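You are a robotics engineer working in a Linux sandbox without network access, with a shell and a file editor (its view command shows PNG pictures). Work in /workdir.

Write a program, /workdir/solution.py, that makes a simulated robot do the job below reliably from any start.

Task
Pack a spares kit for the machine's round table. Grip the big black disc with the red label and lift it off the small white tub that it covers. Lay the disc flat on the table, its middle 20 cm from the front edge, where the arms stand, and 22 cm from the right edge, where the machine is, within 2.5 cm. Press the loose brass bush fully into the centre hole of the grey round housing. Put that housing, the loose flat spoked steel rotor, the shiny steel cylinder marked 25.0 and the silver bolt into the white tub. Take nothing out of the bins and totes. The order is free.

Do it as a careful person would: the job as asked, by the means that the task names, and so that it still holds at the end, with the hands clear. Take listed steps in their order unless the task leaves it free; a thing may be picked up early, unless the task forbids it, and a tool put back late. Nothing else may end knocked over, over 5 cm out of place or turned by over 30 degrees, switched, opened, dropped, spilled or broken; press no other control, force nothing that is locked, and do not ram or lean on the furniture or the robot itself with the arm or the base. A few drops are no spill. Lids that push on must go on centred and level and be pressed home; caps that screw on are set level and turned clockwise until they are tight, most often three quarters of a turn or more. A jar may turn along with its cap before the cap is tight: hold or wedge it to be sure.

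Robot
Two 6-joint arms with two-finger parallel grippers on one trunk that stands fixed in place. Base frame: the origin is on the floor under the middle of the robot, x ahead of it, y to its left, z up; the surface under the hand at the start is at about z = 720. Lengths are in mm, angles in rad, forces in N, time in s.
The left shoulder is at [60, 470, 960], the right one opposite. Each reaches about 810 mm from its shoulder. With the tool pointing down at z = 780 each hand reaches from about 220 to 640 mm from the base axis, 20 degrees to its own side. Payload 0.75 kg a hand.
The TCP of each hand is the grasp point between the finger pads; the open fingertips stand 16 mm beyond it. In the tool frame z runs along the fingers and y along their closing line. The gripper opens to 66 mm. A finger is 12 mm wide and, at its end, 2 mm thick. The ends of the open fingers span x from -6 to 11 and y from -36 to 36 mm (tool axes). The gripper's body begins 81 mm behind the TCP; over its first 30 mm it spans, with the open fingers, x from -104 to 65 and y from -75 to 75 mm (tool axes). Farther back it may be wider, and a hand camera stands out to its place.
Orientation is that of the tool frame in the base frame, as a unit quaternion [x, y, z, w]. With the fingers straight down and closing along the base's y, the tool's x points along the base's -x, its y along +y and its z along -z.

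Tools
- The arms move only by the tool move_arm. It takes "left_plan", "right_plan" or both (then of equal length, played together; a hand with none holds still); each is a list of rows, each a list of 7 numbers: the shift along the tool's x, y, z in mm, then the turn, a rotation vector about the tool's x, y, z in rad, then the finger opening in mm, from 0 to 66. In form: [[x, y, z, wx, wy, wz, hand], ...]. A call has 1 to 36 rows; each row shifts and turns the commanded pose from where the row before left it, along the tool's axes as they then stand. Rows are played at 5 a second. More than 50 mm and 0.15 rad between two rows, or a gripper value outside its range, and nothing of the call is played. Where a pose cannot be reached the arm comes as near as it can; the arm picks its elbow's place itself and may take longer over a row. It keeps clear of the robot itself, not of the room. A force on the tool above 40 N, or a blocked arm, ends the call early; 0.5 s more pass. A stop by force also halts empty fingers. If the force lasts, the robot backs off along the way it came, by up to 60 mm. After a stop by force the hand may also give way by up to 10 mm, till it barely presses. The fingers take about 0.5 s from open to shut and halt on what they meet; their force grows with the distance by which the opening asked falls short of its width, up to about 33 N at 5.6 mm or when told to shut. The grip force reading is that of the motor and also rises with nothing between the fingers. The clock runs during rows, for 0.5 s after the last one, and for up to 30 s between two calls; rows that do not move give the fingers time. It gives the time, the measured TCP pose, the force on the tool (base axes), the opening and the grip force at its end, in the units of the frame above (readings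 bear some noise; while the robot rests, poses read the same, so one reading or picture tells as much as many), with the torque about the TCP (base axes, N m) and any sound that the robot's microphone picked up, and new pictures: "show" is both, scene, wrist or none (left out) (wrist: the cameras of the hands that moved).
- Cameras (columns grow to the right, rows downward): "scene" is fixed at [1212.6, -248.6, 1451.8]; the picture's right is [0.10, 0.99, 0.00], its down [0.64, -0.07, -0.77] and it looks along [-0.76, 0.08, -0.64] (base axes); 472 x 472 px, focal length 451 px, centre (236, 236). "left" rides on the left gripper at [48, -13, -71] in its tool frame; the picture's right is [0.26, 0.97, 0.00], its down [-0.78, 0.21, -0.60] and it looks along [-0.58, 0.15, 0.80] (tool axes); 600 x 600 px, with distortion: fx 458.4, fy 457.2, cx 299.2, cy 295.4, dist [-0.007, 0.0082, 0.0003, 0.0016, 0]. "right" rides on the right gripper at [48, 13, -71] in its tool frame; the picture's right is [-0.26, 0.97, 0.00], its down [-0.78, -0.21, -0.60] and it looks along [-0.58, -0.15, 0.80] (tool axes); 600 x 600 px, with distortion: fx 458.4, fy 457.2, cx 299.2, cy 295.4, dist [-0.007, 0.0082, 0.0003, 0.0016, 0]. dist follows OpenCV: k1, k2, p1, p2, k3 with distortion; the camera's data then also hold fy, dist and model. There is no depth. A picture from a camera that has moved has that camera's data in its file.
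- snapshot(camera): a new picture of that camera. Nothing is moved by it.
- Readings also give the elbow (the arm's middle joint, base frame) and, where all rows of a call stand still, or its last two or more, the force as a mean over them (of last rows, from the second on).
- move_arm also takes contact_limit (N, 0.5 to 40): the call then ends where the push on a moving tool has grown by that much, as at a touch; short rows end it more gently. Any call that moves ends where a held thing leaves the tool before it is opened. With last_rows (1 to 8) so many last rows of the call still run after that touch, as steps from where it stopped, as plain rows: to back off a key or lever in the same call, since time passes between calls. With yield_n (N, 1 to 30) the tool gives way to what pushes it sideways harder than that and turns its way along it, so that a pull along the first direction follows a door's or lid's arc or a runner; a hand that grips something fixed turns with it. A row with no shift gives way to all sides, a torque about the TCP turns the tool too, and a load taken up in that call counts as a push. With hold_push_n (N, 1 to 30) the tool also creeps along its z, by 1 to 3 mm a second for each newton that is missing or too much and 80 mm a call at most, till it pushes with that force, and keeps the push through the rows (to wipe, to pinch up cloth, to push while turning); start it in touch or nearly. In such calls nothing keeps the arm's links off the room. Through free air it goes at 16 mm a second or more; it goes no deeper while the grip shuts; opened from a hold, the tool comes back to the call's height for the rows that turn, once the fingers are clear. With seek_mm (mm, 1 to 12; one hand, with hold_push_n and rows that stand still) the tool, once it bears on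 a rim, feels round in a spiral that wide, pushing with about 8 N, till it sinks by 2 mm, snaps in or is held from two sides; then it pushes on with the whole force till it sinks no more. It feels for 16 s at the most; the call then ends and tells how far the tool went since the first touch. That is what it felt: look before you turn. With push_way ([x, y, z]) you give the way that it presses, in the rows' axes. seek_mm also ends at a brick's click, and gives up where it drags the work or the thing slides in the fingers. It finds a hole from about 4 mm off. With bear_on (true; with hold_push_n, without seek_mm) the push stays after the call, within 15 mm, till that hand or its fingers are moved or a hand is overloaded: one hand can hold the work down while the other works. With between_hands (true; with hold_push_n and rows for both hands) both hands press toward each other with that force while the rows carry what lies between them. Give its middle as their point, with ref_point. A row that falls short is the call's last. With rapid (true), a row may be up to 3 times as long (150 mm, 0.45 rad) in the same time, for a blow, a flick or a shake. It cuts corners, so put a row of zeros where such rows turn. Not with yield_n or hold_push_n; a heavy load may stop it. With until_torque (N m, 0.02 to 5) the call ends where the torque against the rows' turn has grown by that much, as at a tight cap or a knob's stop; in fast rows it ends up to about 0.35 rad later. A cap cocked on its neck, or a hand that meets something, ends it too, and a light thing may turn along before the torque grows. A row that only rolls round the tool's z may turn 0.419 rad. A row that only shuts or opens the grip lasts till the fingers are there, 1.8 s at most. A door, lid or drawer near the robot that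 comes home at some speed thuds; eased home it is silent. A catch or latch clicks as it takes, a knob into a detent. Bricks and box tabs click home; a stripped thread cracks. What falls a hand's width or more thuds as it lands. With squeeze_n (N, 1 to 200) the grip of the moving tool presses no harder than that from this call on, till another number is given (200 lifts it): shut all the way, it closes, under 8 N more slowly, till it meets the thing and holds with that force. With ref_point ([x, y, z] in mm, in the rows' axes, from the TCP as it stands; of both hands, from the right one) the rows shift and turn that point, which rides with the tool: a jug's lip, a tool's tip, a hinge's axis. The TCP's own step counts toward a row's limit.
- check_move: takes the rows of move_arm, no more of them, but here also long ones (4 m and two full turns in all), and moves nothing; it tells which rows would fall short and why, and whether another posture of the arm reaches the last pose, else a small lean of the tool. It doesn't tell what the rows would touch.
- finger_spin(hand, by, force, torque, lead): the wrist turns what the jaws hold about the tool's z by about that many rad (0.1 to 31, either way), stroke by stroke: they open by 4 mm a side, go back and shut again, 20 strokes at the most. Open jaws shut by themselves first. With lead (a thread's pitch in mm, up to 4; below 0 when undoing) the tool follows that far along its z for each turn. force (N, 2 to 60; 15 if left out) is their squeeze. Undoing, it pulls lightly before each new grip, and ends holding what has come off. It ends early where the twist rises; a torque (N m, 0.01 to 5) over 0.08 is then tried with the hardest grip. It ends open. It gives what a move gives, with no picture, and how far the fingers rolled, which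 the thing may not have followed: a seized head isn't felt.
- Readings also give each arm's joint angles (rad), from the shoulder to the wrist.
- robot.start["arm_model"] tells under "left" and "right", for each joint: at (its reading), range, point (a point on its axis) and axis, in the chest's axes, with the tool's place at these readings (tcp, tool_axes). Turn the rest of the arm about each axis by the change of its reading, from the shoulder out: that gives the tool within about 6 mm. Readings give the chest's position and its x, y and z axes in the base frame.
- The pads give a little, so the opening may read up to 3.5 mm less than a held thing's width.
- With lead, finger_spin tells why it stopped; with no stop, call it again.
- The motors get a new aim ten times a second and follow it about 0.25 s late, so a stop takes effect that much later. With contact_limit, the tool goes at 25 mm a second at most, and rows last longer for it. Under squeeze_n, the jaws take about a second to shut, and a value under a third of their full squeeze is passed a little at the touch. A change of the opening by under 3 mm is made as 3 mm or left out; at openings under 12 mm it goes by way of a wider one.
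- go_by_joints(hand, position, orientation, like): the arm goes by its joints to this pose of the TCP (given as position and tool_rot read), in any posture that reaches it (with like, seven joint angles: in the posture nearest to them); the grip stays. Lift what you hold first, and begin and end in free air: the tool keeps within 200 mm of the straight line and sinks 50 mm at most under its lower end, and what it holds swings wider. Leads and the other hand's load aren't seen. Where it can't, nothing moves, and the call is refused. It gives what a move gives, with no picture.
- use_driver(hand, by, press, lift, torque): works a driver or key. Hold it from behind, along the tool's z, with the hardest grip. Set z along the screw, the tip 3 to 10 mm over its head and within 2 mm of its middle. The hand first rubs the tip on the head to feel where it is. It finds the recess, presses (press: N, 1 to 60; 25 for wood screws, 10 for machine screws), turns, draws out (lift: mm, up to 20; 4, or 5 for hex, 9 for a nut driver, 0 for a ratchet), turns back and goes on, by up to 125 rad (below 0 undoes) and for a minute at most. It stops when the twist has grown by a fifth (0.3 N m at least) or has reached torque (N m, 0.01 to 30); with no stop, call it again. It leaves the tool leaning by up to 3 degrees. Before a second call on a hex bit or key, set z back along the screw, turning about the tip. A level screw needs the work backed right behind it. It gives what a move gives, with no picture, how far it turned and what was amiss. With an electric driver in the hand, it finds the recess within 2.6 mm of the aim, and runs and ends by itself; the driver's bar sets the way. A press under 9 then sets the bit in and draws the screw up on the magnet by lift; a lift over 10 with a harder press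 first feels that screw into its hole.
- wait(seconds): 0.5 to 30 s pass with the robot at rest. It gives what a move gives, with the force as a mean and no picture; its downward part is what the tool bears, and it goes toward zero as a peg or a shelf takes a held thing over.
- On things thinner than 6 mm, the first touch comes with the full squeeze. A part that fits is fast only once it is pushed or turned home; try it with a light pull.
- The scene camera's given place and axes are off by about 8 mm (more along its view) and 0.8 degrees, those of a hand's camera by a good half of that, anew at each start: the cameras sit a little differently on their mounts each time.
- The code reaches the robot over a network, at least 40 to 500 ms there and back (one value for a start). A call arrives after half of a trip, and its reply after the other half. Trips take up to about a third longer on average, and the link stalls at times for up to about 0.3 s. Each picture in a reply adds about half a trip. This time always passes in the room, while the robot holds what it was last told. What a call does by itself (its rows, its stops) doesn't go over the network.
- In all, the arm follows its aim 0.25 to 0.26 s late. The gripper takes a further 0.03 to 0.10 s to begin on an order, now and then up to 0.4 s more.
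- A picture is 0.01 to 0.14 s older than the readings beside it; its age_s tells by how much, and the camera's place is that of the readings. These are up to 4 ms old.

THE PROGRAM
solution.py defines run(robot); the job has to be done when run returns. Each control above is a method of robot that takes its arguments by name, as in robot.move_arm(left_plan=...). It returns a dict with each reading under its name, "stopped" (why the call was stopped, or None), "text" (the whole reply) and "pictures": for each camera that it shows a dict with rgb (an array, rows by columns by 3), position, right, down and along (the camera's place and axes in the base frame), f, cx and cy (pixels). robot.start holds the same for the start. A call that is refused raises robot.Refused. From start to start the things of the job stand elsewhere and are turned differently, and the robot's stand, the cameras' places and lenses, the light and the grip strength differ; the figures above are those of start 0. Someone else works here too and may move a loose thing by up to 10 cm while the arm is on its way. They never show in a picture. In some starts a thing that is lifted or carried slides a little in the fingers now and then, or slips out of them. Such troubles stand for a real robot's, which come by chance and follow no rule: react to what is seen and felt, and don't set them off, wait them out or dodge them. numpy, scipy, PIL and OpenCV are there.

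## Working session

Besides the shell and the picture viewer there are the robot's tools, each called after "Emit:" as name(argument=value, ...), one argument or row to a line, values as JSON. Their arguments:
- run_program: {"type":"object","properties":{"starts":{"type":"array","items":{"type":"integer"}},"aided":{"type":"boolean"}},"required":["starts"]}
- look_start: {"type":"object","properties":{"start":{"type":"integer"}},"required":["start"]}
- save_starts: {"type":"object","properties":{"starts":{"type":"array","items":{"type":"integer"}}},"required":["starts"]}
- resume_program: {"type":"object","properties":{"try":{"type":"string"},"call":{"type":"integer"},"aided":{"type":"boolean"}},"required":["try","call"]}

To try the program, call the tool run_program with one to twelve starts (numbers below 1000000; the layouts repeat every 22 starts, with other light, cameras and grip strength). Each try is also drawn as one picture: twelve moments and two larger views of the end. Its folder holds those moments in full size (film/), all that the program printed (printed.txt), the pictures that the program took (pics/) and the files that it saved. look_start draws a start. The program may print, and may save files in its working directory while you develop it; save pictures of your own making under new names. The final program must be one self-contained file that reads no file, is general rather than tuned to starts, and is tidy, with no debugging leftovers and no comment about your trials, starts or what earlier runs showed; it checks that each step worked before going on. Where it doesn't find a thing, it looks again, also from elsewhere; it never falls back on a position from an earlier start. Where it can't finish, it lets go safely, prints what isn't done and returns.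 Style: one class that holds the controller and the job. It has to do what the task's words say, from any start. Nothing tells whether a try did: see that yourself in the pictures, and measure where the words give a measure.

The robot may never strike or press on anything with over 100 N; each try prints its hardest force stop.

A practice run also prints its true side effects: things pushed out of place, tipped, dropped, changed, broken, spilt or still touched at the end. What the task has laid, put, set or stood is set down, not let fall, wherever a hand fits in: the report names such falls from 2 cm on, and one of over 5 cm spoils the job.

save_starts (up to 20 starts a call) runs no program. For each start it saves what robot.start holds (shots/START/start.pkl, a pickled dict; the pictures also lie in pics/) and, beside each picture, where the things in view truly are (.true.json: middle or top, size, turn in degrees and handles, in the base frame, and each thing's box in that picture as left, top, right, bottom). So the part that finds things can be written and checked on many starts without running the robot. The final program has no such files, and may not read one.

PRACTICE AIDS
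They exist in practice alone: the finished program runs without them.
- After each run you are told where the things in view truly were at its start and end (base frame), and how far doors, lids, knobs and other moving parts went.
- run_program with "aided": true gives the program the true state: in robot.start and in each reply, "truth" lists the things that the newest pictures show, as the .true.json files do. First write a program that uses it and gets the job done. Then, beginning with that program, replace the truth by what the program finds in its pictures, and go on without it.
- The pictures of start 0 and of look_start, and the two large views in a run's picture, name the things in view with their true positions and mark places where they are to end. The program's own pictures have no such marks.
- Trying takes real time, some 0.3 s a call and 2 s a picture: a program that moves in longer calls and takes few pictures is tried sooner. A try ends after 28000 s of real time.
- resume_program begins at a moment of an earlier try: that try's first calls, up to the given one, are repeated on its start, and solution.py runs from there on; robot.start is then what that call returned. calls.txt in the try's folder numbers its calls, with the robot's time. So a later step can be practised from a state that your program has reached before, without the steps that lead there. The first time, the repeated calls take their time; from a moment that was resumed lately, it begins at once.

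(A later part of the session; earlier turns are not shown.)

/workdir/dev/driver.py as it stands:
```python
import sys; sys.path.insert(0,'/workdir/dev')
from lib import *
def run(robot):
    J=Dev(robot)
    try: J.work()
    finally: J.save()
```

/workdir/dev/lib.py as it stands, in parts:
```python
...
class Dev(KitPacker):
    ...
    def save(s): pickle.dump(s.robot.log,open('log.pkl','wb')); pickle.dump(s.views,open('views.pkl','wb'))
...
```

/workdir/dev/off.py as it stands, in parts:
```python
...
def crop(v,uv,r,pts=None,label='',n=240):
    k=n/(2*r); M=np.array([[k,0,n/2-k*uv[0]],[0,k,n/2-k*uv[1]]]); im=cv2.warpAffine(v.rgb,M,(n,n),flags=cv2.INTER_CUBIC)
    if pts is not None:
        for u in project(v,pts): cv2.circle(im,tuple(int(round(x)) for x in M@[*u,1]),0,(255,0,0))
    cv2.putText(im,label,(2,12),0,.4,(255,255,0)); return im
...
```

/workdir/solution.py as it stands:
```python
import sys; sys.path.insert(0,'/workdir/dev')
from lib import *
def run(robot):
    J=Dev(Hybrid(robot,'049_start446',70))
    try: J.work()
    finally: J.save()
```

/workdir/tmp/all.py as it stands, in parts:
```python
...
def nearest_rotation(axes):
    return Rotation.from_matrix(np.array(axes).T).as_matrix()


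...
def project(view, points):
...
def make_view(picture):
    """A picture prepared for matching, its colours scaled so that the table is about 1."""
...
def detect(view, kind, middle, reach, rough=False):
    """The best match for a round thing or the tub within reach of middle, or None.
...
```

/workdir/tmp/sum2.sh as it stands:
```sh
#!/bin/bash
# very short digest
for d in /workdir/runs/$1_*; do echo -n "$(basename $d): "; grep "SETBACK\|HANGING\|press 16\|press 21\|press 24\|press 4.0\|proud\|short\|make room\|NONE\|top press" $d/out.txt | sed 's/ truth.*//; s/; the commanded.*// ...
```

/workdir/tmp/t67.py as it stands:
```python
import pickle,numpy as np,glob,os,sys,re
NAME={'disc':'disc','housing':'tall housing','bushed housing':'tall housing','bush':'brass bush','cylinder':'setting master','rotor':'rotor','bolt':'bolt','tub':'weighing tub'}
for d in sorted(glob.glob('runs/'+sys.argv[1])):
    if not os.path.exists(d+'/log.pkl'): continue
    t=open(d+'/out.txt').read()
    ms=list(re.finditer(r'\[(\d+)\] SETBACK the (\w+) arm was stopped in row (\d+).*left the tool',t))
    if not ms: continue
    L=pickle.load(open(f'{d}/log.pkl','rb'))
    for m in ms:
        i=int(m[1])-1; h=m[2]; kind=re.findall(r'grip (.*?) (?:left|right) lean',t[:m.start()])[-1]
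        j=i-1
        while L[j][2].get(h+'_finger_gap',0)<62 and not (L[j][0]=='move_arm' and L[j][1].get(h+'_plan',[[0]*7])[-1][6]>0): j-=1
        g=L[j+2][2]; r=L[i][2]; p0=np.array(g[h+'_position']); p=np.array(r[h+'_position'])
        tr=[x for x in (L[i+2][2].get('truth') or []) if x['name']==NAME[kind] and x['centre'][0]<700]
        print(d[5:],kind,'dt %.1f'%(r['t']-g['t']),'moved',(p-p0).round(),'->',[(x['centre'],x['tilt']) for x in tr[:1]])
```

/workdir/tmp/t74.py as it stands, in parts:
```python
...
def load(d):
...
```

```bash
cd /workdir && cp dev/driver.py solution.py
```

```text
(no output)
```

Emit:
run_program(
  starts=[451,452,453,454,455,456,457,458,459,460,461],
  aided=true,
)

```text
start 451: the program ran to its end; ended at 454 s after 195 calls; force stops 0; side effects: none; picture: runs/052_start451/film.png
truly, at the start (base frame, mm): disc middle [490.0, -127.0, 773.0], turned -90.0 degrees; tall housing middle [355.0, -24.0, 735.0], turned -179.0 degrees; rotor middle [357.0, 189.0, 726.0], turned 91.0 degrees; weighing tub middle [490.0, -127.0, 750.0], turned -90.0 degrees; setting master middle [500.0, 200.0, 732.0], turned -89.0 degrees; brass bush middle [380.0, 33.0, 726.0], turned -90.0 degrees; parts scale tare button middle [344.0, 298.0, 739.0], slid to -0.0 (shut 0.0, open 2.0); parts scale middle [430.0, 353.0, 729.0], turned -90.0 degrees
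truly, at the end (base frame, mm): disc middle [471.0, -333.0, 748.0], turned -111.0 degrees; stores table top [470.0, -100.0, 720.0], turned -90.0 degrees; tall housing middle [502.0, -132.0, 739.0], turned 121.0 degrees; rotor middle [458.0, -127.0, 755.0], turned 18.0 degrees; weighing tub middle [478.0, -128.0, 750.0], turned -90.0 degrees; setting master middle [454.0, -126.0, 736.0], turned 150.0 degrees; parts scale tare button middle [344.0, 298.0, 739.0], slid to -0.0 (shut 0.0, open 2.0); parts scale middle [430.0, 353.0, 729.0], turned -90.0 degrees; brass bush middle [502.0, -132.0, 747.0], turned -137.0 degrees
truly, parts that move: parts scale tare button slides from 0 (shut) to 2 (open) mm: -0 at the start, -0 to -0 on the way, -0 at the end
The kit is packed.

start 452: the program ran to its end; ended at 653 s after 241 calls; force stops 0; side effects: none; picture: runs/052_start452/film.png
truly, at the start (base frame, mm): disc middle [497.0, 0.0, 773.0], turned -90.0 degrees; tall housing middle [341.0, 95.0, 735.0], turned -174.0 degrees; rotor middle [394.0, 282.0, 726.0], turned 105.0 degrees; weighing tub middle [497.0, 0.0, 750.0], turned -90.0 degrees; setting master middle [456.0, 152.0, 732.0], turned -1.0 degrees; bolt middle [393.0, -125.0, 729.0], turned 36.0 degrees; brass bush middle [387.0, 160.0, 726.0], turned -90.0 degrees; parts scale tare button middle [351.0, 425.0, 739.0], slid to -0.0 (shut 0.0, open 2.0)
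truly, at the end (base frame, mm): disc middle [519.0, -279.0, 748.0], turned -144.0 degrees; tall housing middle [492.0, 25.0, 739.0], turned -79.0 degrees; rotor middle [498.0, -18.0, 758.0], turned 168.0 degrees; weighing tub middle [495.0, 1.0, 750.0], turned -92.0 degrees; setting master middle [500.0, -22.0, 736.0], turned -38.0 degrees; parts scale tare button middle [351.0, 425.0, 739.0], slid to -0.0 (shut 0.0, open 2.0); parts scale middle [437.0, 480.0, 729.0], turned -90.0 degrees
truly, parts that move: parts scale tare button slides from 0 (shut) to 2 (open) mm: -0 at the start, -0 to -0 on the way, -0 at the end
The kit is packed.

start 453: the program ran to its end; ended at 541 s after 228 calls; force stops 0; side effects: none; picture: runs/052_start453/film.png
truly, at the start (base frame, mm): disc middle [540.0, -146.0, 773.0], turned -90.0 degrees; tall housing middle [491.0, -12.0, 735.0], turned 90.0 degrees; rotor middle [583.0, 143.0, 726.0], turned -102.0 degrees; weighing tub middle [540.0, -146.0, 750.0], turned -90.0 degrees; setting master middle [547.0, 62.0, 732.0], turned 171.0 degrees; bolt middle [399.0, -317.0, 729.0], turned -79.0 degrees; brass bush middle [430.0, 14.0, 726.0], turned -90.0 degrees; parts scale tare button middle [394.0, 279.0, 739.0], slid to -0.0 (shut 0.0, open 2.0); parts scale middle [480.0, 334.0, 729.0], turned -90.0 degrees
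truly, at the end (base frame, mm): disc middle [521.0, -331.0, 748.0], turned -108.0 degrees; tall housing middle [559.0, -148.0, 739.0], turned 9.0 degrees; rotor middle [518.0, -144.0, 758.0], turned 177.0 degrees; weighing tub middle [536.0, -148.0, 750.0], turned -89.0 degrees; setting master middle [513.0, -145.0, 736.0], turned 105.0 degrees; bolt middle [553.0, -112.0, 733.0], turned 3.0 degrees; parts scale tare button middle [394.0, 279.0, 739.0], slid to -0.0 (shut 0.0, open 2.0); parts scale middle [480.0, 334.0, 729.0], turned -90.0 degrees; brass bush middle [559.0, -148.0, 747.0], turned -167.0 degrees
truly, parts that move: parts scale tare button slides from 0 (shut) to 2 (open) mm: -0 at the start, -0 to -0 on the way, -0 at the end
The kit is packed.

start 454: the program ran to its end; ended at 585 s after 222 calls; force stops 0; side effects: none; picture: runs/052_start454/film.png
truly, at the start (base frame, mm): disc middle [494.0, 0.0, 773.0], turned -90.0 degrees; stores table top [320.0, -50.0, 720.0], turned -90.0 degrees; tall housing middle [272.0, 138.0, 735.0], turned -44.0 degrees; rotor middle [354.0, 278.0, 726.0], turned 41.0 degrees; weighing tub middle [494.0, 0.0, 750.0], turned -90.0 degrees; setting master middle [483.0, 218.0, 732.0], turned -142.0 degrees; bolt middle [273.0, 0.0, 729.0], turned 126.0 degrees; brass bush middle [384.0, 160.0, 726.0], turned -90.0 degrees; parts scale middle [434.0, 480.0, 729.0], turned -90.0 degrees
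truly, at the end (base frame, mm): disc middle [321.0, -281.0, 748.0], turned -146.0 degrees; stores table top [320.0, -50.0, 720.0], turned -90.0 degrees; tall housing middle [493.0, 22.0, 739.0], turned -78.0 degrees; rotor middle [494.0, -22.0, 758.0], turned 29.0 degrees; weighing tub middle [492.0, -2.0, 750.0], turned -91.0 degrees; setting master middle [497.0, -25.0, 736.0], turned -148.0 degrees; parts scale middle [434.0, 480.0, 729.0], turned -90.0 degrees
truly, parts that move: parts scale tare button slides from 0 (shut) to 2 (open) mm: -0 at the start, -0 to -0 on the way, -0 at the end
The kit is packed.

start 455: the program ran to its end; ended at 538 s after 210 calls; force stops 0; side effects: none; picture: runs/052_start455/film.png
truly, at the start (base frame, mm): disc middle [521.0, -50.0, 773.0], turned -90.0 degrees; stores table top [370.0, -100.0, 720.0], turned -90.0 degrees; tall housing middle [294.0, 66.0, 735.0], turned -10.0 degrees; rotor middle [390.0, 250.0, 726.0], turned -50.0 degrees; weighing tub middle [521.0, -50.0, 750.0], turned -90.0 degrees; setting master middle [543.0, 226.0, 732.0], turned -140.0 degrees; bolt middle [362.0, -172.0, 729.0], turned -120.0 degrees; brass bush middle [411.0, 110.0, 726.0], turned -90.0 degrees; parts scale tare button middle [375.0, 375.0, 739.0], slid to -0.0 (shut 0.0, open 2.0); parts scale middle [461.0, 430.0, 729.0], turned -90.0 degrees
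truly, at the end (base frame, mm): disc middle [368.0, -333.0, 748.0], turned -155.0 degrees; stores table top [370.0, -100.0, 720.0], turned -90.0 degrees; tall housing middle [542.0, -52.0, 739.0], turned -74.0 degrees; rotor middle [501.0, -50.0, 755.0], turned -128.0 degrees; weighing tub middle [519.0, -52.0, 750.0], turned -88.0 degrees; setting master middle [495.0, -49.0, 736.0], turned 131.0 degrees; bolt middle [530.0, -15.0, 733.0], turned -179.0 degrees; parts scale tare button middle [375.0, 375.0, 739.0], slid to -0.0 (shut 0.0, open 2.0); parts scale middle [461.0, 430.0, 729.0], turned -90.0 degrees; batch card middle [270.0, 690.0, 720.0], turned -90.0 degrees
truly, parts that move: parts scale tare button slides from 0 (shut) to 2 (open) mm: -0 at the start, -0 to -0 on the way, -0 at the end
The kit is packed.

start 456: the program ran to its end; ended at 586 s after 245 calls; force stops 0; side effects: none; picture: runs/052_start456/film.png
truly, at the start (base frame, mm): disc middle [478.0, -50.0, 773.0], turned -90.0 degrees; tall housing middle [348.0, 28.0, 735.0], turned 3.0 degrees; rotor middle [400.0, 282.0, 726.0], turned -13.0 degrees; weighing tub middle [478.0, -50.0, 750.0], turned -90.0 degrees; setting master middle [537.0, 151.0, 732.0], turned -132.0 degrees; bolt middle [336.0, -190.0, 729.0], turned -88.0 degrees; brass bush middle [368.0, 110.0, 726.0], turned -90.0 degrees; parts scale tare button middle [332.0, 375.0, 739.0], slid to -0.0 (shut 0.0, open 2.0); parts scale middle [418.0, 430.0, 729.0], turned -90.0 degrees
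truly, at the end (base frame, mm): disc middle [520.0, -329.0, 748.0], turned -119.0 degrees; stores table top [520.0, -100.0, 720.0], turned -90.0 degrees; tall housing middle [498.0, -51.0, 739.0], turned -42.0 degrees; rotor middle [454.0, -46.0, 755.0], turned -43.0 degrees; weighing tub middle [475.0, -47.0, 750.0], turned -90.0 degrees; bolt middle [486.0, -13.0, 733.0], turned 179.0 degrees; parts scale tare button middle [332.0, 375.0, 739.0], slid to -0.0 (shut 0.0, open 2.0); parts scale middle [418.0, 430.0, 729.0], turned -90.0 degrees
truly, parts that move: parts scale tare button slides from 0 (shut) to 2 (open) mm: -0 at the start, -0 to -0 on the way, -0 at the end
Setback: the right arm was stopped in row 6 (right hand): the held thing left the tool; the commanded pose is now the measured one
The kit is packed.

start 457: the program ran to its end; ended at 602 s after 254 calls; force stops 0; side effects: none; picture: runs/052_start457/film.png
truly, at the start (base frame, mm): disc middle [521.0, 0.0, 773.0], turned -90.0 degrees; stores table top [320.0, -50.0, 720.0], turned -90.0 degrees; tall housing middle [260.0, 100.0, 735.0], turned 147.0 degrees; rotor middle [402.0, 344.0, 726.0], turned 144.0 degrees; weighing tub middle [521.0, 0.0, 750.0], turned -90.0 degrees; setting master middle [489.0, 295.0, 732.0], turned -71.0 degrees; bolt middle [269.0, 3.0, 729.0], turned -136.0 degrees; brass bush middle [411.0, 160.0, 726.0], turned -90.0 degrees; parts scale tare button middle [375.0, 425.0, 739.0], slid to -0.0 (shut 0.0, open 2.0); parts scale middle [461.0, 480.0, 729.0], turned -90.0 degrees
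truly, at the end (base frame, mm): disc middle [323.0, -281.0, 748.0], turned -55.0 degrees; stores table top [320.0, -50.0, 720.0], turned -90.0 degrees; tall housing middle [514.0, 23.0, 739.0], turned 156.0 degrees; rotor middle [520.0, -20.0, 755.0], turned 133.0 degrees; weighing tub middle [518.0, 0.0, 750.0], turned -88.0 degrees; setting master middle [523.0, -23.0, 736.0], turned -82.0 degrees; parts scale tare button middle [375.0, 425.0, 739.0], slid to -0.0 (shut 0.0, open 2.0); parts scale middle [461.0, 480.0, 729.0], turned -90.0 degrees
truly, parts that move: parts scale tare button slides from 0 (shut) to 2 (open) mm: -0 at the start, -0 to -0 on the way, -0 at the end
The kit is packed.

start 458: the program ran to its end; ended at 503 s after 201 calls; force stops 0; side effects: none; picture: runs/052_start458/film.png
truly, at the start (base frame, mm): disc middle [440.0, -74.0, 773.0], turned -90.0 degrees; tall housing middle [271.0, 45.0, 735.0], turned 178.0 degrees; rotor middle [277.0, 163.0, 726.0], turned -58.0 degrees; weighing tub middle [440.0, -74.0, 750.0], turned -90.0 degrees; setting master middle [606.0, 95.0, 732.0], turned 27.0 degrees; bolt middle [243.0, -250.0, 729.0], turned -151.0 degrees; brass bush middle [330.0, 86.0, 726.0], turned -90.0 degrees; parts scale tare button middle [294.0, 351.0, 739.0], slid to -0.0 (shut 0.0, open 2.0)
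truly, at the end (base frame, mm): disc middle [419.0, -281.0, 748.0], turned -108.0 degrees; stores table top [420.0, -50.0, 720.0], turned -90.0 degrees; tall housing middle [429.0, -54.0, 739.0], turned -111.0 degrees; rotor middle [434.0, -97.0, 758.0], turned -56.0 degrees; weighing tub middle [430.0, -79.0, 750.0], turned -90.0 degrees; bolt middle [465.0, -75.0, 733.0], turned -98.0 degrees; parts scale middle [380.0, 406.0, 729.0], turned -90.0 degrees; batch card middle [320.0, 740.0, 720.0], turned -90.0 degrees; ink pad middle [540.0, 690.0, 728.0], turned -90.0 degrees
truly, parts that move: parts scale tare button slides from 0 (shut) to 2 (open) mm: -0 at the start, -0 to -0 on the way, -0 at the end
The kit is packed.

start 459: the program ran to its end; ended at 566 s after 239 calls; force stops 0; side effects: none; picture: runs/052_start459/film.png
truly, at the start (base frame, mm): disc middle [536.0, 0.0, 773.0], turned -90.0 degrees; stores table top [420.0, -50.0, 720.0], turned -90.0 degrees; tall housing middle [307.0, 126.0, 735.0], turned -161.0 degrees; rotor middle [466.0, 322.0, 726.0], turned -1.0 degrees; weighing tub middle [536.0, 0.0, 750.0], turned -90.0 degrees; setting master middle [478.0, 194.0, 732.0], turned 92.0 degrees; bolt middle [403.0, -136.0, 729.0], turned 58.0 degrees; brass bush middle [426.0, 160.0, 726.0], turned -90.0 degrees; parts scale tare button middle [390.0, 425.0, 739.0], slid to -0.0 (shut 0.0, open 2.0); parts scale middle [476.0, 480.0, 729.0], turned -90.0 degrees
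truly, at the end (base frame, mm): disc middle [419.0, -280.0, 748.0], turned -137.0 degrees; stores table top [420.0, -50.0, 720.0], turned -90.0 degrees; tall housing middle [528.0, 28.0, 739.0], turned 162.0 degrees; rotor middle [534.0, -14.0, 755.0], turned 40.0 degrees; weighing tub middle [532.0, 3.0, 750.0], turned -89.0 degrees; setting master middle [535.0, -20.0, 736.0], turned 157.0 degrees; parts scale tare button middle [390.0, 425.0, 739.0], slid to -0.0 (shut 0.0, open 2.0); parts scale middle [476.0, 480.0, 729.0], turned -90.0 degrees
truly, parts that move: parts scale tare button slides from 0 (shut) to 2 (open) mm: -0 at the start, -0 to -0 on the way, -0 at the end
Setback: the left arm was stopped in row 6 (left hand): the held thing left the tool; the commanded pose is now the measured one
Setback: the disc lies off its place
The kit is packed.

start 460: the program ran to its end; ended at 585 s after 240 calls; force stops 0; side effects: none; picture: runs/052_start460/film.png
truly, at the start (base frame, mm): disc middle [440.0, -15.0, 773.0], turned -90.0 degrees; stores table top [420.0, -100.0, 720.0], turned -90.0 degrees; tall housing middle [257.0, 21.0, 735.0], turned 23.0 degrees; rotor middle [277.0, 267.0, 726.0], turned -173.0 degrees; weighing tub middle [440.0, -15.0, 750.0], turned -90.0 degrees; setting master middle [530.0, 232.0, 732.0], turned -153.0 degrees; bolt middle [245.0, -164.0, 729.0], turned -26.0 degrees; brass bush middle [330.0, 145.0, 726.0], turned -90.0 degrees; parts scale middle [380.0, 465.0, 729.0], turned -90.0 degrees
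truly, at the end (base frame, mm): disc middle [419.0, -335.0, 748.0], turned -160.0 degrees; stores table top [420.0, -100.0, 720.0], turned -90.0 degrees; tall housing middle [435.0, 8.0, 739.0], turned -67.0 degrees; rotor middle [441.0, -35.0, 758.0], turned -178.0 degrees; weighing tub middle [438.0, -17.0, 750.0], turned -91.0 degrees; setting master middle [439.0, -40.0, 736.0], turned -174.0 degrees; bolt middle [473.0, -5.0, 733.0], turned -91.0 degrees; parts scale middle [380.0, 465.0, 729.0], turned -90.0 degrees
truly, parts that move: parts scale tare button slides from 0 (shut) to 2 (open) mm: -0 at the start, -0 to -0 on the way, -0 at the end
Setback: the right arm was stopped in row 10 (right hand): the held thing left the tool; the commanded pose is now the measured one
The kit is packed.

start 461: the program ran to its end; ended at 687 s after 266 calls; force stops 0; side effects: none; picture: runs/052_start461/film.png
truly, at the start (base frame, mm): disc middle [617.0, -100.0, 773.0], turned -90.0 degrees; stores table top [420.0, -150.0, 720.0], turned -90.0 degrees; tall housing middle [437.0, 17.0, 735.0], turned 41.0 degrees; rotor middle [594.0, 234.0, 726.0], turned 148.0 degrees; weighing tub middle [617.0, -100.0, 750.0], turned -90.0 degrees; setting master middle [594.0, 46.0, 732.0], turned -75.0 degrees; bolt middle [557.0, -239.0, 729.0], turned 43.0 degrees; brass bush middle [507.0, 60.0, 726.0], turned -90.0 degrees; parts scale tare button middle [471.0, 325.0, 739.0], slid to -0.0 (shut 0.0, open 2.0); parts scale middle [557.0, 380.0, 729.0], turned -90.0 degrees
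truly, at the end (base frame, mm): disc middle [423.0, -380.0, 748.0], turned -140.0 degrees; stores table top [420.0, -150.0, 720.0], turned -90.0 degrees; tall housing middle [638.0, -98.0, 739.0], turned -23.0 degrees; rotor middle [595.0, -93.0, 758.0], turned 101.0 degrees; weighing tub middle [614.0, -97.0, 750.0], turned -88.0 degrees; setting master middle [591.0, -94.0, 736.0], turned -112.0 degrees; bolt middle [631.0, -61.0, 733.0], turned 2.0 degrees; parts scale tare button middle [471.0, 325.0, 739.0], slid to -0.0 (shut 0.0, open 2.0); batch card middle [320.0, 640.0, 720.0], turned -90.0 degrees; parts scale middle [557.0, 380.0, 729.0], turned -90.0 degrees; ink pad middle [540.0, 590.0, 728.0], turned -90.0 degrees
truly, parts that move: parts scale tare button slides from 0 (shut) to 2 (open) mm: -0 at the start, -0 to -0 on the way, -0 at the end
The kit is packed.
```

```bash
cd /workdir && python3 tmp/t67.py '052_*'; bash tmp/sum2.sh 052; grep -v "  mv\|  ->" runs/052_start459/out.txt | grep "disc\|SETB\|goal" | cut -c1-170
```

```text
052_start456 cylinder dt 4.9 moved [-10. -14.  19.] -> [([413.0, 8.0, 732.0], 0)]
052_start459 cylinder dt 4.5 moved [-10. -11.  39.] -> [([465.0, 190.0, 732.0], 0)]
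052_start460 bolt dt 5.5 moved [52. 46. 26.] -> [([296.0, -116.0, 729.0], 0)]
052_start451: t P tp [-2. 2.6 0.9] pr0.29T s-0 s0 s1 [170] no-rotor s-0 

052_start452: [26] no-bolt t P tp [-2.9 3.5 -0.5] pr0.12T s0 [117] no-bolt s1 s1 s4 

052_start453: [52] no-housing t P tp [-2.3 5.6 -0.5] pr0.23T s1 s0 s1 s3 

052_start454: t P tp [ 0. -1.2 -0.1] pr-0.17T s-0 [97] no-bolt s-0 s1 s4 

052_start455: t P tp [1.2 0.1 0.1] pr-0.02T s0 s0 s-0 [155] no-rotor s-0 

052_start456: t P tp [0.2 1.1 0.2] pr0.36T s2 [132] SETBACK the held thing left the tool s1 s3 s0 [226] no-rotor 

052_start457: t t t P t t P21 tp [-0. 0.9 0.3] pr0.28T [109] no-bolt s0 s1 s0 s0 

052_start458: t P tp [-1.4 2.4 -0.2] pr-0.08T s4 [98] no-bolt s0 s2 [175] no-rotor [177] no-rotor s5 [196] no-rotor 

052_start459: t P tp [ 0.9 0.1 -0.5] pr-0.07T s0 [98] no-bolt [109] SETBACK the left arm was stopped in row 6 (left hand): the held thing left the tool s0 s0 s0 [201] no-rotor [217] SETBACK the disc lies off its place 

052_start460: t P H tp [ 0.5 1.1 -0.2] pr-0.0T [95] SETBACK the held thing left the tool s0 [144] no-cylinder s0 s4 s4 

052_start461: t P t P21 H tp [-1.6 3.9 0.5] pr0.23T s1 s1 s1 [206] no-rotor [224] no-rotor [226] no-rotor s4 

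[22] goal [ 425.1 -282.7  720. ] disc [543.6  -5.5 745. ]
[22]     disc [543.6  -5.5 745. ] truth err [ 7.6 -5.5]
[22] grip disc right lean 38.0 yaw 43.85 cost 11.48 draw [-140.    -2.1    0. ] []
[26]   see disc [547.9  -8.  747.4] yaw -0 fit 0.94 view 0.40 truth ([536.0, 0.0, 773.0], 745.0, -90.0, 0)
[42]   see disc [ 427.4 -281.8  720.7] yaw -0 fit 1.00 view 0.92 truth ([424.0, -276.0, 748.0], 720.0, -137.0, 0)
[44]   see disc [ 427.7 -282.1  720.5] yaw -0 fit 0.97 view 0.42 truth ([424.0, -276.0, 748.0], 720.0, -137.0, 0)
[44] goal [ 423.8 -286.4  720. ] disc [ 427.5 -281.9  720.1]
[109] SETBACK the left arm was stopped in row 6 (left hand): the held thing left the tool; the commanded pose is now the measured one
[217]   see disc [ 359.1 -321.5  718.9] yaw 0 fit 1.00 view 0.66 truth ([354.0, -315.0, 748.0], 720.0, -137.0, 0)
[217] goal [ 426.  -286.2  720. ] disc [ 359.1 -321.3  719.9]
[217] SETBACK the disc lies off its place
[218] grip disc right lean 0.0 yaw 26.44 cost 0.0 draw [0. 0. 0.] []
[221]   see disc [ 359.1 -321.9  719.9] yaw -0 fit 1.00 view 0.43 truth ([354.0, -315.0, 748.0], 720.0, -137.0, 0)
[236]   see disc [ 425.2 -285.9  719.4] yaw 0 fit 1.00 view 0.92 truth ([419.0, -280.0, 748.0], 720.0, -137.0, 0)
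[236] goal [ 425.8 -286.4  720. ] disc [ 425.1 -285.9  720. ]
```

```bash
cd /workdir && cat dev/build.py && python3 dev/build.py && wc solution.py && awk '{ if (length($0)>120) print FILENAME": "FNR }' solution.py; grep -n "log\|truth\|open(\|pickle" solution.py; python3 -m pyflakes solution.py 2>&1 | head; python3 -c "
import ast,sys,re
src=open('solution.py').read(); t=ast.parse(src)
names=[n.name for n in ast.walk(t) if isinstance(n,(ast.FunctionDef,ast.ClassDef))]
for n in names:
    if len(re.findall(r'\b'+n+r'\b',src))<2: print('unused',n)
for n in t.body:
    if isinstance(n,ast.Assign):
        for x in ast.walk(n.targets[0]):
            if isinstance(x,ast.Name) and len(re.findall(r'\b'+x.id+r'\b',src))<2: print('unused',x.id)
"; cp solution.py tmp/cand2.py
```

```text
import glob,re,sys
src=''.join(open(f).read() for f in sorted(glob.glob('/workdir/src/[a-z]_*.py')))
lines=[l for l in src.split('\n') if not re.match(r'\s*self\.log(_\w+)?\(',l)]
src='\n'.join(lines)
src=re.sub(r'\n{4,}','\n\n\n',src).rstrip()+'\n'
compile(src,'solution.py','exec')
assert 'self.log' not in src and 'truth' not in src
open(sys.argv[1] if len(sys.argv)>1 else '/workdir/solution.py','w').write(src)
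print(len(src.split('\n')),'lines; longest',max(map(len,src.split('\n'))))
1991 lines; longest 120
  1990  12407 100350 solution.py
291:    shift = grid[np.clip(np.log((outside + 0.05) / (inside + 0.05)), -0.7, 0.7).mean(1).argmax()]
1220:            return cv2.morphologyEx((mask & bare).astype(np.uint8), cv2.MORPH_OPEN, np.ones((5, 5))) > 0
python3.13: No module named pyflakes
unused __init__
```

Emit:
run_program(
  starts=[500,501,502,503,504,505,506,507,508,509,510],
)

```text
start 500: the program ran to its end; ended at 679 s after 289 calls; force stops 0; side effects: none; picture: runs/053_start500/film.png
truly, at the start (base frame, mm): disc middle [478.0, -50.0, 773.0], turned -90.0 degrees; tall housing middle [348.0, 28.0, 735.0], turned 3.0 degrees; rotor middle [400.0, 282.0, 726.0], turned -13.0 degrees; weighing tub middle [478.0, -50.0, 750.0], turned -90.0 degrees; setting master middle [537.0, 151.0, 732.0], turned -132.0 degrees; bolt middle [336.0, -190.0, 729.0], turned -88.0 degrees; brass bush middle [368.0, 110.0, 726.0], turned -90.0 degrees; parts scale tare button middle [332.0, 375.0, 739.0], slid to -0.0 (shut 0.0, open 2.0); parts scale middle [418.0, 430.0, 729.0], turned -90.0 degrees
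truly, at the end (base frame, mm): disc middle [522.0, -324.0, 748.0], turned -118.0 degrees; stores table top [520.0, -100.0, 720.0], turned -90.0 degrees; tall housing middle [472.0, -28.0, 739.0], turned 32.0 degrees; rotor middle [479.0, -68.0, 755.0], turned -52.0 degrees; weighing tub middle [475.0, -52.0, 750.0], turned -89.0 degrees; setting master middle [481.0, -74.0, 736.0], turned -81.0 degrees; parts scale tare button middle [332.0, 375.0, 739.0], slid to -0.0 (shut 0.0, open 2.0); parts scale middle [418.0, 430.0, 729.0], turned -90.0 degrees
truly, parts that move: parts scale tare button slides from 0 (shut) to 2 (open) mm: -0 at the start, -0 to -0 on the way, -0 at the end
Setback: the housing has been moved
The kit is packed.

start 501: the program ran to its end; ended at 580 s after 231 calls; force stops 0; side effects: none; picture: runs/053_start501/film.png
truly, at the start (base frame, mm): disc middle [521.0, 0.0, 773.0], turned -90.0 degrees; stores table top [320.0, -50.0, 720.0], turned -90.0 degrees; tall housing middle [260.0, 100.0, 735.0], turned 147.0 degrees; rotor middle [402.0, 344.0, 726.0], turned 144.0 degrees; weighing tub middle [521.0, 0.0, 750.0], turned -90.0 degrees; setting master middle [489.0, 295.0, 732.0], turned -71.0 degrees; bolt middle [269.0, 3.0, 729.0], turned -136.0 degrees; brass bush middle [411.0, 160.0, 726.0], turned -90.0 degrees; parts scale tare button middle [375.0, 425.0, 739.0], slid to -0.0 (shut 0.0, open 2.0); rotor middle [718.0, -90.0, 730.0], turned -65.0 degrees; bin middle [750.0, -90.0, 800.0], turned -90.0 degrees; parts scale middle [461.0, 480.0, 729.0], turned -90.0 degrees; rotor middle [718.0, -150.0, 730.0], turned -40.0 degrees
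truly, at the end (base frame, mm): disc middle [320.0, -283.0, 748.0], turned -146.0 degrees; stores table top [320.0, -50.0, 720.0], turned -90.0 degrees; tall housing middle [518.0, 22.0, 739.0], turned 106.0 degrees; rotor middle [521.0, -19.0, 758.0], turned -134.0 degrees; weighing tub middle [518.0, -2.0, 750.0], turned -92.0 degrees; setting master middle [523.0, -26.0, 736.0], turned -87.0 degrees; bolt middle [554.0, 12.0, 733.0], turned -93.0 degrees; parts scale tare button middle [375.0, 425.0, 739.0], slid to -0.0 (shut 0.0, open 2.0); parts scale middle [461.0, 480.0, 729.0], turned -90.0 degrees
truly, parts that move: parts scale tare button slides from 0 (shut) to 2 (open) mm: -0 at the start, -0 to -0 on the way, -0 at the end
The kit is packed.

start 502: the program ran to its end; ended at 636 s after 252 calls; force stops 0; side effects: none; picture: runs/053_start502/film.png
truly, at the start (base frame, mm): disc middle [440.0, -74.0, 773.0], turned -90.0 degrees; tall housing middle [271.0, 45.0, 735.0], turned 178.0 degrees; rotor middle [277.0, 163.0, 726.0], turned -58.0 degrees; weighing tub middle [440.0, -74.0, 750.0], turned -90.0 degrees; setting master middle [606.0, 95.0, 732.0], turned 27.0 degrees; bolt middle [243.0, -250.0, 729.0], turned -151.0 degrees; brass bush middle [330.0, 86.0, 726.0], turned -90.0 degrees; parts scale tare button middle [294.0, 351.0, 739.0], slid to -0.0 (shut 0.0, open 2.0); parts scale middle [380.0, 406.0, 729.0], turned -90.0 degrees
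truly, at the end (base frame, mm): disc middle [420.0, -279.0, 748.0], turned -108.0 degrees; stores table top [420.0, -50.0, 720.0], turned -90.0 degrees; tall housing middle [430.0, -52.0, 739.0], turned -114.0 degrees; rotor middle [434.0, -95.0, 757.0], turned 15.0 degrees; weighing tub middle [432.0, -77.0, 750.0], turned -91.0 degrees; parts scale middle [380.0, 406.0, 729.0], turned -90.0 degrees; batch card middle [320.0, 740.0, 720.0], turned -90.0 degrees
truly, parts that move: parts scale tare button slides from 0 (shut) to 2 (open) mm: -0 at the start, -0 to -0 on the way, -0 at the end
Setback: the right arm was stopped in row 7 (right hand): the held thing left the tool; the commanded pose is now the measured one
Setback: the right arm was stopped in row 19 (right hand): the held thing left the tool; the commanded pose is now the measured one
Setback: the right arm was stopped in row 6 (right hand): the held thing left the tool; the commanded pose is now the measured one
The kit is packed.

start 503: the program ran to its end; ended at 574 s after 225 calls; force stops 0; side effects: none; picture: runs/053_start503/film.png
truly, at the start (base frame, mm): disc middle [536.0, 0.0, 773.0], turned -90.0 degrees; stores table top [420.0, -50.0, 720.0], turned -90.0 degrees; tall housing middle [307.0, 126.0, 735.0], turned -161.0 degrees; rotor middle [466.0, 322.0, 726.0], turned -1.0 degrees; weighing tub middle [536.0, 0.0, 750.0], turned -90.0 degrees; setting master middle [478.0, 194.0, 732.0], turned 92.0 degrees; bolt middle [403.0, -136.0, 729.0], turned 58.0 degrees; brass bush middle [426.0, 160.0, 726.0], turned -90.0 degrees; parts scale tare button middle [390.0, 425.0, 739.0], slid to -0.0 (shut 0.0, open 2.0)
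truly, at the end (base frame, mm): disc middle [425.0, -275.0, 748.0], turned -137.0 degrees; stores table top [420.0, -50.0, 720.0], turned -90.0 degrees; tall housing middle [559.0, -3.0, 739.0], turned 109.0 degrees; rotor middle [519.0, 0.0, 755.0], turned -107.0 degrees; weighing tub middle [535.0, -1.0, 750.0], turned -92.0 degrees; bolt middle [554.0, 34.0, 733.0], turned -1.0 degrees; parts scale tare button middle [390.0, 425.0, 739.0], slid to -0.0 (shut 0.0, open 2.0); parts scale middle [476.0, 480.0, 729.0], turned -90.0 degrees
truly, parts that move: parts scale tare button slides from 0 (shut) to 2 (open) mm: -0 at the start, -0 to -0 on the way, -0 at the end
The kit is packed.

start 504: the program ran to its end; ended at 595 s after 213 calls; force stops 0; side effects: none; picture: runs/053_start504/film.png
truly, at the start (base frame, mm): disc middle [440.0, -15.0, 773.0], turned -90.0 degrees; stores table top [420.0, -100.0, 720.0], turned -90.0 degrees; tall housing middle [257.0, 21.0, 735.0], turned 23.0 degrees; rotor middle [277.0, 267.0, 726.0], turned -173.0 degrees; weighing tub middle [440.0, -15.0, 750.0], turned -90.0 degrees; setting master middle [530.0, 232.0, 732.0], turned -153.0 degrees; bolt middle [245.0, -164.0, 729.0], turned -26.0 degrees; brass bush middle [330.0, 145.0, 726.0], turned -90.0 degrees; parts scale tare button middle [294.0, 410.0, 739.0], slid to -0.0 (shut 0.0, open 2.0)
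truly, at the end (base frame, mm): disc middle [416.0, -331.0, 748.0], turned -163.0 degrees; stores table top [420.0, -100.0, 720.0], turned -90.0 degrees; tall housing middle [438.0, 5.0, 739.0], turned -62.0 degrees; rotor middle [440.0, -35.0, 758.0], turned -141.0 degrees; weighing tub middle [438.0, -19.0, 750.0], turned -92.0 degrees; setting master middle [442.0, -42.0, 736.0], turned -178.0 degrees; parts scale tare button middle [294.0, 410.0, 739.0], slid to -0.0 (shut 0.0, open 2.0); parts scale middle [380.0, 465.0, 729.0], turned -90.0 degrees
truly, parts that move: parts scale tare button slides from 0 (shut) to 2 (open) mm: -0 at the start, -0 to -0 on the way, -0 at the end
The kit is packed.

start 505: the program ran to its end; ended at 657 s after 280 calls; force stops 0; side effects: none; picture: runs/053_start505/film.png
truly, at the start (base frame, mm): disc middle [617.0, -100.0, 773.0], turned -90.0 degrees; stores table top [420.0, -150.0, 720.0], turned -90.0 degrees; tall housing middle [437.0, 17.0, 735.0], turned 41.0 degrees; rotor middle [594.0, 234.0, 726.0], turned 148.0 degrees; weighing tub middle [617.0, -100.0, 750.0], turned -90.0 degrees; setting master middle [594.0, 46.0, 732.0], turned -75.0 degrees; bolt middle [557.0, -239.0, 729.0], turned 43.0 degrees; brass bush middle [507.0, 60.0, 726.0], turned -90.0 degrees; parts scale tare button middle [471.0, 325.0, 739.0], slid to -0.0 (shut 0.0, open 2.0)
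truly, at the end (base frame, mm): disc middle [419.0, -383.0, 748.0], turned -140.0 degrees; stores table top [420.0, -150.0, 720.0], turned -90.0 degrees; tall housing middle [640.0, -101.0, 739.0], turned -21.0 degrees; rotor middle [599.0, -97.0, 758.0], turned 57.0 degrees; weighing tub middle [614.0, -100.0, 750.0], turned -87.0 degrees; setting master middle [591.0, -96.0, 736.0], turned -144.0 degrees; bolt middle [631.0, -63.0, 733.0], turned 4.0 degrees; parts scale tare button middle [471.0, 325.0, 739.0], slid to -0.0 (shut 0.0, open 2.0); batch card middle [320.0, 640.0, 720.0], turned -90.0 degrees; parts scale middle [557.0, 380.0, 729.0], turned -90.0 degrees
truly, parts that move: parts scale tare button slides from 0 (shut) to 2 (open) mm: -0 at the start, -0 to -0 on the way, -0 at the end
The kit is packed.

start 506: the program ran to its end; ended at 529 s after 226 calls; force stops 0; side effects: none; picture: runs/053_start506/film.png
truly, at the start (base frame, mm): disc middle [540.0, -162.0, 773.0], turned -90.0 degrees; tall housing middle [369.0, -25.0, 735.0], turned -38.0 degrees; rotor middle [528.0, 176.0, 726.0], turned -57.0 degrees; weighing tub middle [540.0, -162.0, 750.0], turned -90.0 degrees; setting master middle [475.0, 62.0, 732.0], turned -155.0 degrees; bolt middle [365.0, -327.0, 729.0], turned 2.0 degrees; brass bush middle [430.0, -2.0, 726.0], turned -90.0 degrees; parts scale tare button middle [394.0, 263.0, 739.0], slid to -0.0 (shut 0.0, open 2.0); parts scale middle [480.0, 318.0, 729.0], turned -90.0 degrees
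truly, at the end (base frame, mm): disc middle [522.0, -380.0, 748.0], turned -112.0 degrees; stores table top [520.0, -150.0, 720.0], turned -90.0 degrees; tall housing middle [561.0, -165.0, 739.0], turned -92.0 degrees; rotor middle [518.0, -162.0, 755.0], turned -121.0 degrees; weighing tub middle [537.0, -162.0, 750.0], turned -89.0 degrees; setting master middle [514.0, -157.0, 736.0], turned 141.0 degrees; parts scale tare button middle [394.0, 263.0, 739.0], slid to -0.0 (shut 0.0, open 2.0); parts scale middle [480.0, 318.0, 729.0], turned -90.0 degrees; brass bush middle [561.0, -165.0, 747.0], turned -137.0 degrees
truly, parts that move: parts scale tare button slides from 0 (shut) to 2 (open) mm: -0 at the start, -0 to -0 on the way, -0 at the end
The kit is packed.

start 507: the program ran to its end; ended at 581 s after 241 calls; force stops 0; side effects: none; picture: runs/053_start507/film.png
truly, at the start (base frame, mm): disc middle [592.0, -100.0, 773.0], turned -90.0 degrees; stores table top [520.0, -150.0, 720.0], turned -90.0 degrees; tall housing middle [377.0, -123.0, 735.0], turned -162.0 degrees; rotor middle [657.0, 174.0, 726.0], turned -120.0 degrees; weighing tub middle [592.0, -100.0, 750.0], turned -90.0 degrees; setting master middle [536.0, 125.0, 732.0], turned 164.0 degrees; bolt middle [451.0, -191.0, 729.0], turned 65.0 degrees; brass bush middle [482.0, 60.0, 726.0], turned -90.0 degrees
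truly, at the end (base frame, mm): disc middle [525.0, -375.0, 748.0], turned -145.0 degrees; stores table top [520.0, -150.0, 720.0], turned -90.0 degrees; tall housing middle [618.0, -104.0, 739.0], turned 151.0 degrees; rotor middle [575.0, -100.0, 758.0], turned 154.0 degrees; weighing tub middle [594.0, -102.0, 750.0], turned -90.0 degrees; setting master middle [571.0, -98.0, 736.0], turned 90.0 degrees; parts scale middle [532.0, 380.0, 729.0], turned -90.0 degrees
truly, parts that move: parts scale tare button slides from 0 (shut) to 2 (open) mm: -0 at the start, -0 to -0 on the way, -0 at the end
Setback: the left arm was stopped in row 8 (left hand): the held thing left the tool; the commanded pose is now the measured one
The kit is packed.

start 508: the program ran to its end; ended at 732 s after 272 calls; force stops 0; side effects: none; picture: runs/053_start508/film.png
truly, at the start (base frame, mm): disc middle [522.0, 0.0, 773.0], turned -90.0 degrees; stores table top [320.0, -50.0, 720.0], turned -90.0 degrees; tall housing middle [324.0, 77.0, 735.0], turned -18.0 degrees; rotor middle [323.0, 299.0, 726.0], turned 15.0 degrees; weighing tub middle [522.0, 0.0, 750.0], turned -90.0 degrees; setting master middle [495.0, 266.0, 732.0], turned 134.0 degrees; bolt middle [402.0, 32.0, 729.0], turned -117.0 degrees; brass bush middle [412.0, 160.0, 726.0], turned -90.0 degrees; parts scale tare button middle [376.0, 425.0, 739.0], slid to -0.0 (shut 0.0, open 2.0)
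truly, at the end (base frame, mm): disc middle [328.0, -280.0, 748.0], turned -146.0 degrees; stores table top [320.0, -50.0, 720.0], turned -90.0 degrees; tall housing middle [545.0, -2.0, 739.0], turned -103.0 degrees; rotor middle [502.0, 4.0, 755.0], turned 5.0 degrees; weighing tub middle [521.0, 3.0, 750.0], turned -91.0 degrees; setting master middle [498.0, 7.0, 736.0], turned 119.0 degrees; bolt middle [531.0, 38.0, 733.0], turned -180.0 degrees; parts scale middle [462.0, 480.0, 729.0], turned -90.0 degrees
truly, parts that move: parts scale tare button slides from 0 (shut) to 2 (open) mm: -0 at the start, -0 to -0 on the way, -0 at the end
Setback: no hand gets at the bolt
Setback: the right arm was stopped in row 6 (right hand): the held thing left the tool; the commanded pose is now the measured one
The kit is packed.

start 509: the program ran to its end; ended at 490 s after 197 calls; force stops 0; side effects: none; picture: runs/053_start509/film.png
truly, at the start (base frame, mm): disc middle [490.0, -139.0, 773.0], turned -90.0 degrees; tall housing middle [308.0, -26.0, 735.0], turned 72.0 degrees; rotor middle [468.0, 184.0, 726.0], turned 73.0 degrees; weighing tub middle [490.0, -139.0, 750.0], turned -90.0 degrees; setting master middle [473.0, 81.0, 732.0], turned -142.0 degrees; bolt middle [339.0, -165.0, 729.0], turned 160.0 degrees; brass bush middle [380.0, 21.0, 726.0], turned -90.0 degrees; parts scale tare button middle [344.0, 286.0, 739.0], slid to -0.0 (shut 0.0, open 2.0); parts scale middle [430.0, 341.0, 729.0], turned -90.0 degrees
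truly, at the end (base frame, mm): disc middle [471.0, -330.0, 748.0], turned -109.0 degrees; stores table top [470.0, -100.0, 720.0], turned -90.0 degrees; tall housing middle [500.0, -148.0, 739.0], turned 8.0 degrees; rotor middle [458.0, -142.0, 758.0], turned -12.0 degrees; weighing tub middle [477.0, -145.0, 750.0], turned -93.0 degrees; setting master middle [454.0, -141.0, 736.0], turned 179.0 degrees; parts scale tare button middle [344.0, 286.0, 739.0], slid to -0.0 (shut 0.0, open 2.0); parts scale middle [430.0, 341.0, 729.0], turned -90.0 degrees; brass bush middle [500.0, -148.0, 747.0], turned -166.0 degrees
truly, parts that move: parts scale tare button slides from 0 (shut) to 2 (open) mm: -0 at the start, -0 to -0 on the way, -0 at the end
The kit is packed.

start 510: the program ran to its end; ended at 636 s after 240 calls; force stops 0; side effects: none; picture: runs/053_start510/film.png
truly, at the start (base frame, mm): disc middle [521.0, -100.0, 773.0], turned -90.0 degrees; stores table top [420.0, -150.0, 720.0], turned -90.0 degrees; tall housing middle [331.0, -46.0, 735.0], turned 0.0 degrees; rotor middle [524.0, 228.0, 726.0], turned -132.0 degrees; weighing tub middle [521.0, -100.0, 750.0], turned -90.0 degrees; setting master middle [595.0, 80.0, 732.0], turned -110.0 degrees; bolt middle [290.0, -208.0, 729.0], turned 26.0 degrees; brass bush middle [411.0, 60.0, 726.0], turned -90.0 degrees; parts scale tare button middle [375.0, 325.0, 739.0], slid to -0.0 (shut 0.0, open 2.0); parts scale middle [461.0, 380.0, 729.0], turned -90.0 degrees
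truly, at the end (base frame, mm): disc middle [422.0, -379.0, 748.0], turned -161.0 degrees; stores table top [420.0, -150.0, 720.0], turned -90.0 degrees; tall housing middle [542.0, -102.0, 739.0], turned -59.0 degrees; rotor middle [499.0, -100.0, 755.0], turned 145.0 degrees; weighing tub middle [518.0, -101.0, 750.0], turned -89.0 degrees; setting master middle [495.0, -95.0, 736.0], turned -88.0 degrees; bolt middle [532.0, -63.0, 733.0], turned 2.0 degrees; parts scale tare button middle [375.0, 325.0, 739.0], slid to -0.0 (shut 0.0, open 2.0); parts scale middle [461.0, 380.0, 729.0], turned -90.0 degrees; batch card middle [320.0, 640.0, 720.0], turned -90.0 degrees
truly, parts that move: parts scale tare button slides from 0 (shut) to 2 (open) mm: -0 at the start, -0 to -0 on the way, -0 at the end
Setback: the left arm was stopped in row 10 (left hand): the held thing left the tool; the commanded pose is now the measured one
Setback: the left arm was stopped in row 15 (left hand): the held thing left the tool; the commanded pose is now the measured one
The kit is packed.
```

```bash
cd /workdir && cat runs/053_start500/pics/000_left.json | head -c 600; echo; cat > tmp/tubs.py <<'EOF'
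import sys,glob,json,re,numpy as np,cv2
from PIL import Image,ImageDraw
sys.path.insert(0,'/workdir/tmp')
import importlib.util
sp=importlib.util.spec_from_file_location('s','/workdir/tmp/cand2.py'); S=importlib.util.module_from_spec(sp); sp.loader.exec_module(S)
ds=sorted(glob.glob('/workdir/runs/'+sys.argv[1]+'_*'))
o=Image.new('RGB',(1600,400*((len(ds)+3)//4)))
for k,d in enumerate(ds):
    for f in sorted(glob.glob(d+'/pics/*.json'))[::-1][:6]:
        j=json.load(open(f)); rgb=np.array(Image.open(f[:-5]+'.png').convert('RGB'))
        v=S.make_view({**j,'rgb':rgb}); v.p=np.array(j['position']); v.rot=S.nearest_rotation([j['right'],j['down'],j['along']]); v.free=np.ones(rgb.shape[:2],np.float32)
        w=v.rot@[0,-0.15,1]; mid=v.p+w*(780-v.p[2])/w[2]; mid[2]=720
        s=S.detect(v,'tub',mid,60.0,True)
        if s and s.in_view>0.9 and s.fit>0.6:
            u=S.project(v,(s.base+45*S.UP)[None])[0]
            im=Image.fromarray(rgb).crop((u[0]-130,u[1]-130,u[0]+130,u[1]+130)).resize((400,400),Image.LANCZOS)
            ImageDraw.Draw(im).text((4,4),d[-3:]+' '+f.split('/')[-1],fill=(255,0,0)); o.paste(im,((k%4)*400,(k//4)*400)); break
o.save('/workdir/tmp/tubs.png')
EOF
python3 tmp/tubs.py 053
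```

```text
{"position": [289.3, 98.6, 1078.3], "right": [-0.2561, 0.9665, 0.0127], "down": [0.7799, 0.1988, 0.5936], "along": [0.5712, 0.162, -0.8047], "f": 458.4, "cx": 299.2, "cy": 295.4, "fy": 457.2, "dist": [-0.007, 0.0082, 0.0003, 0.0016, 0], "model": "radial", "age_s": 0.029}
```

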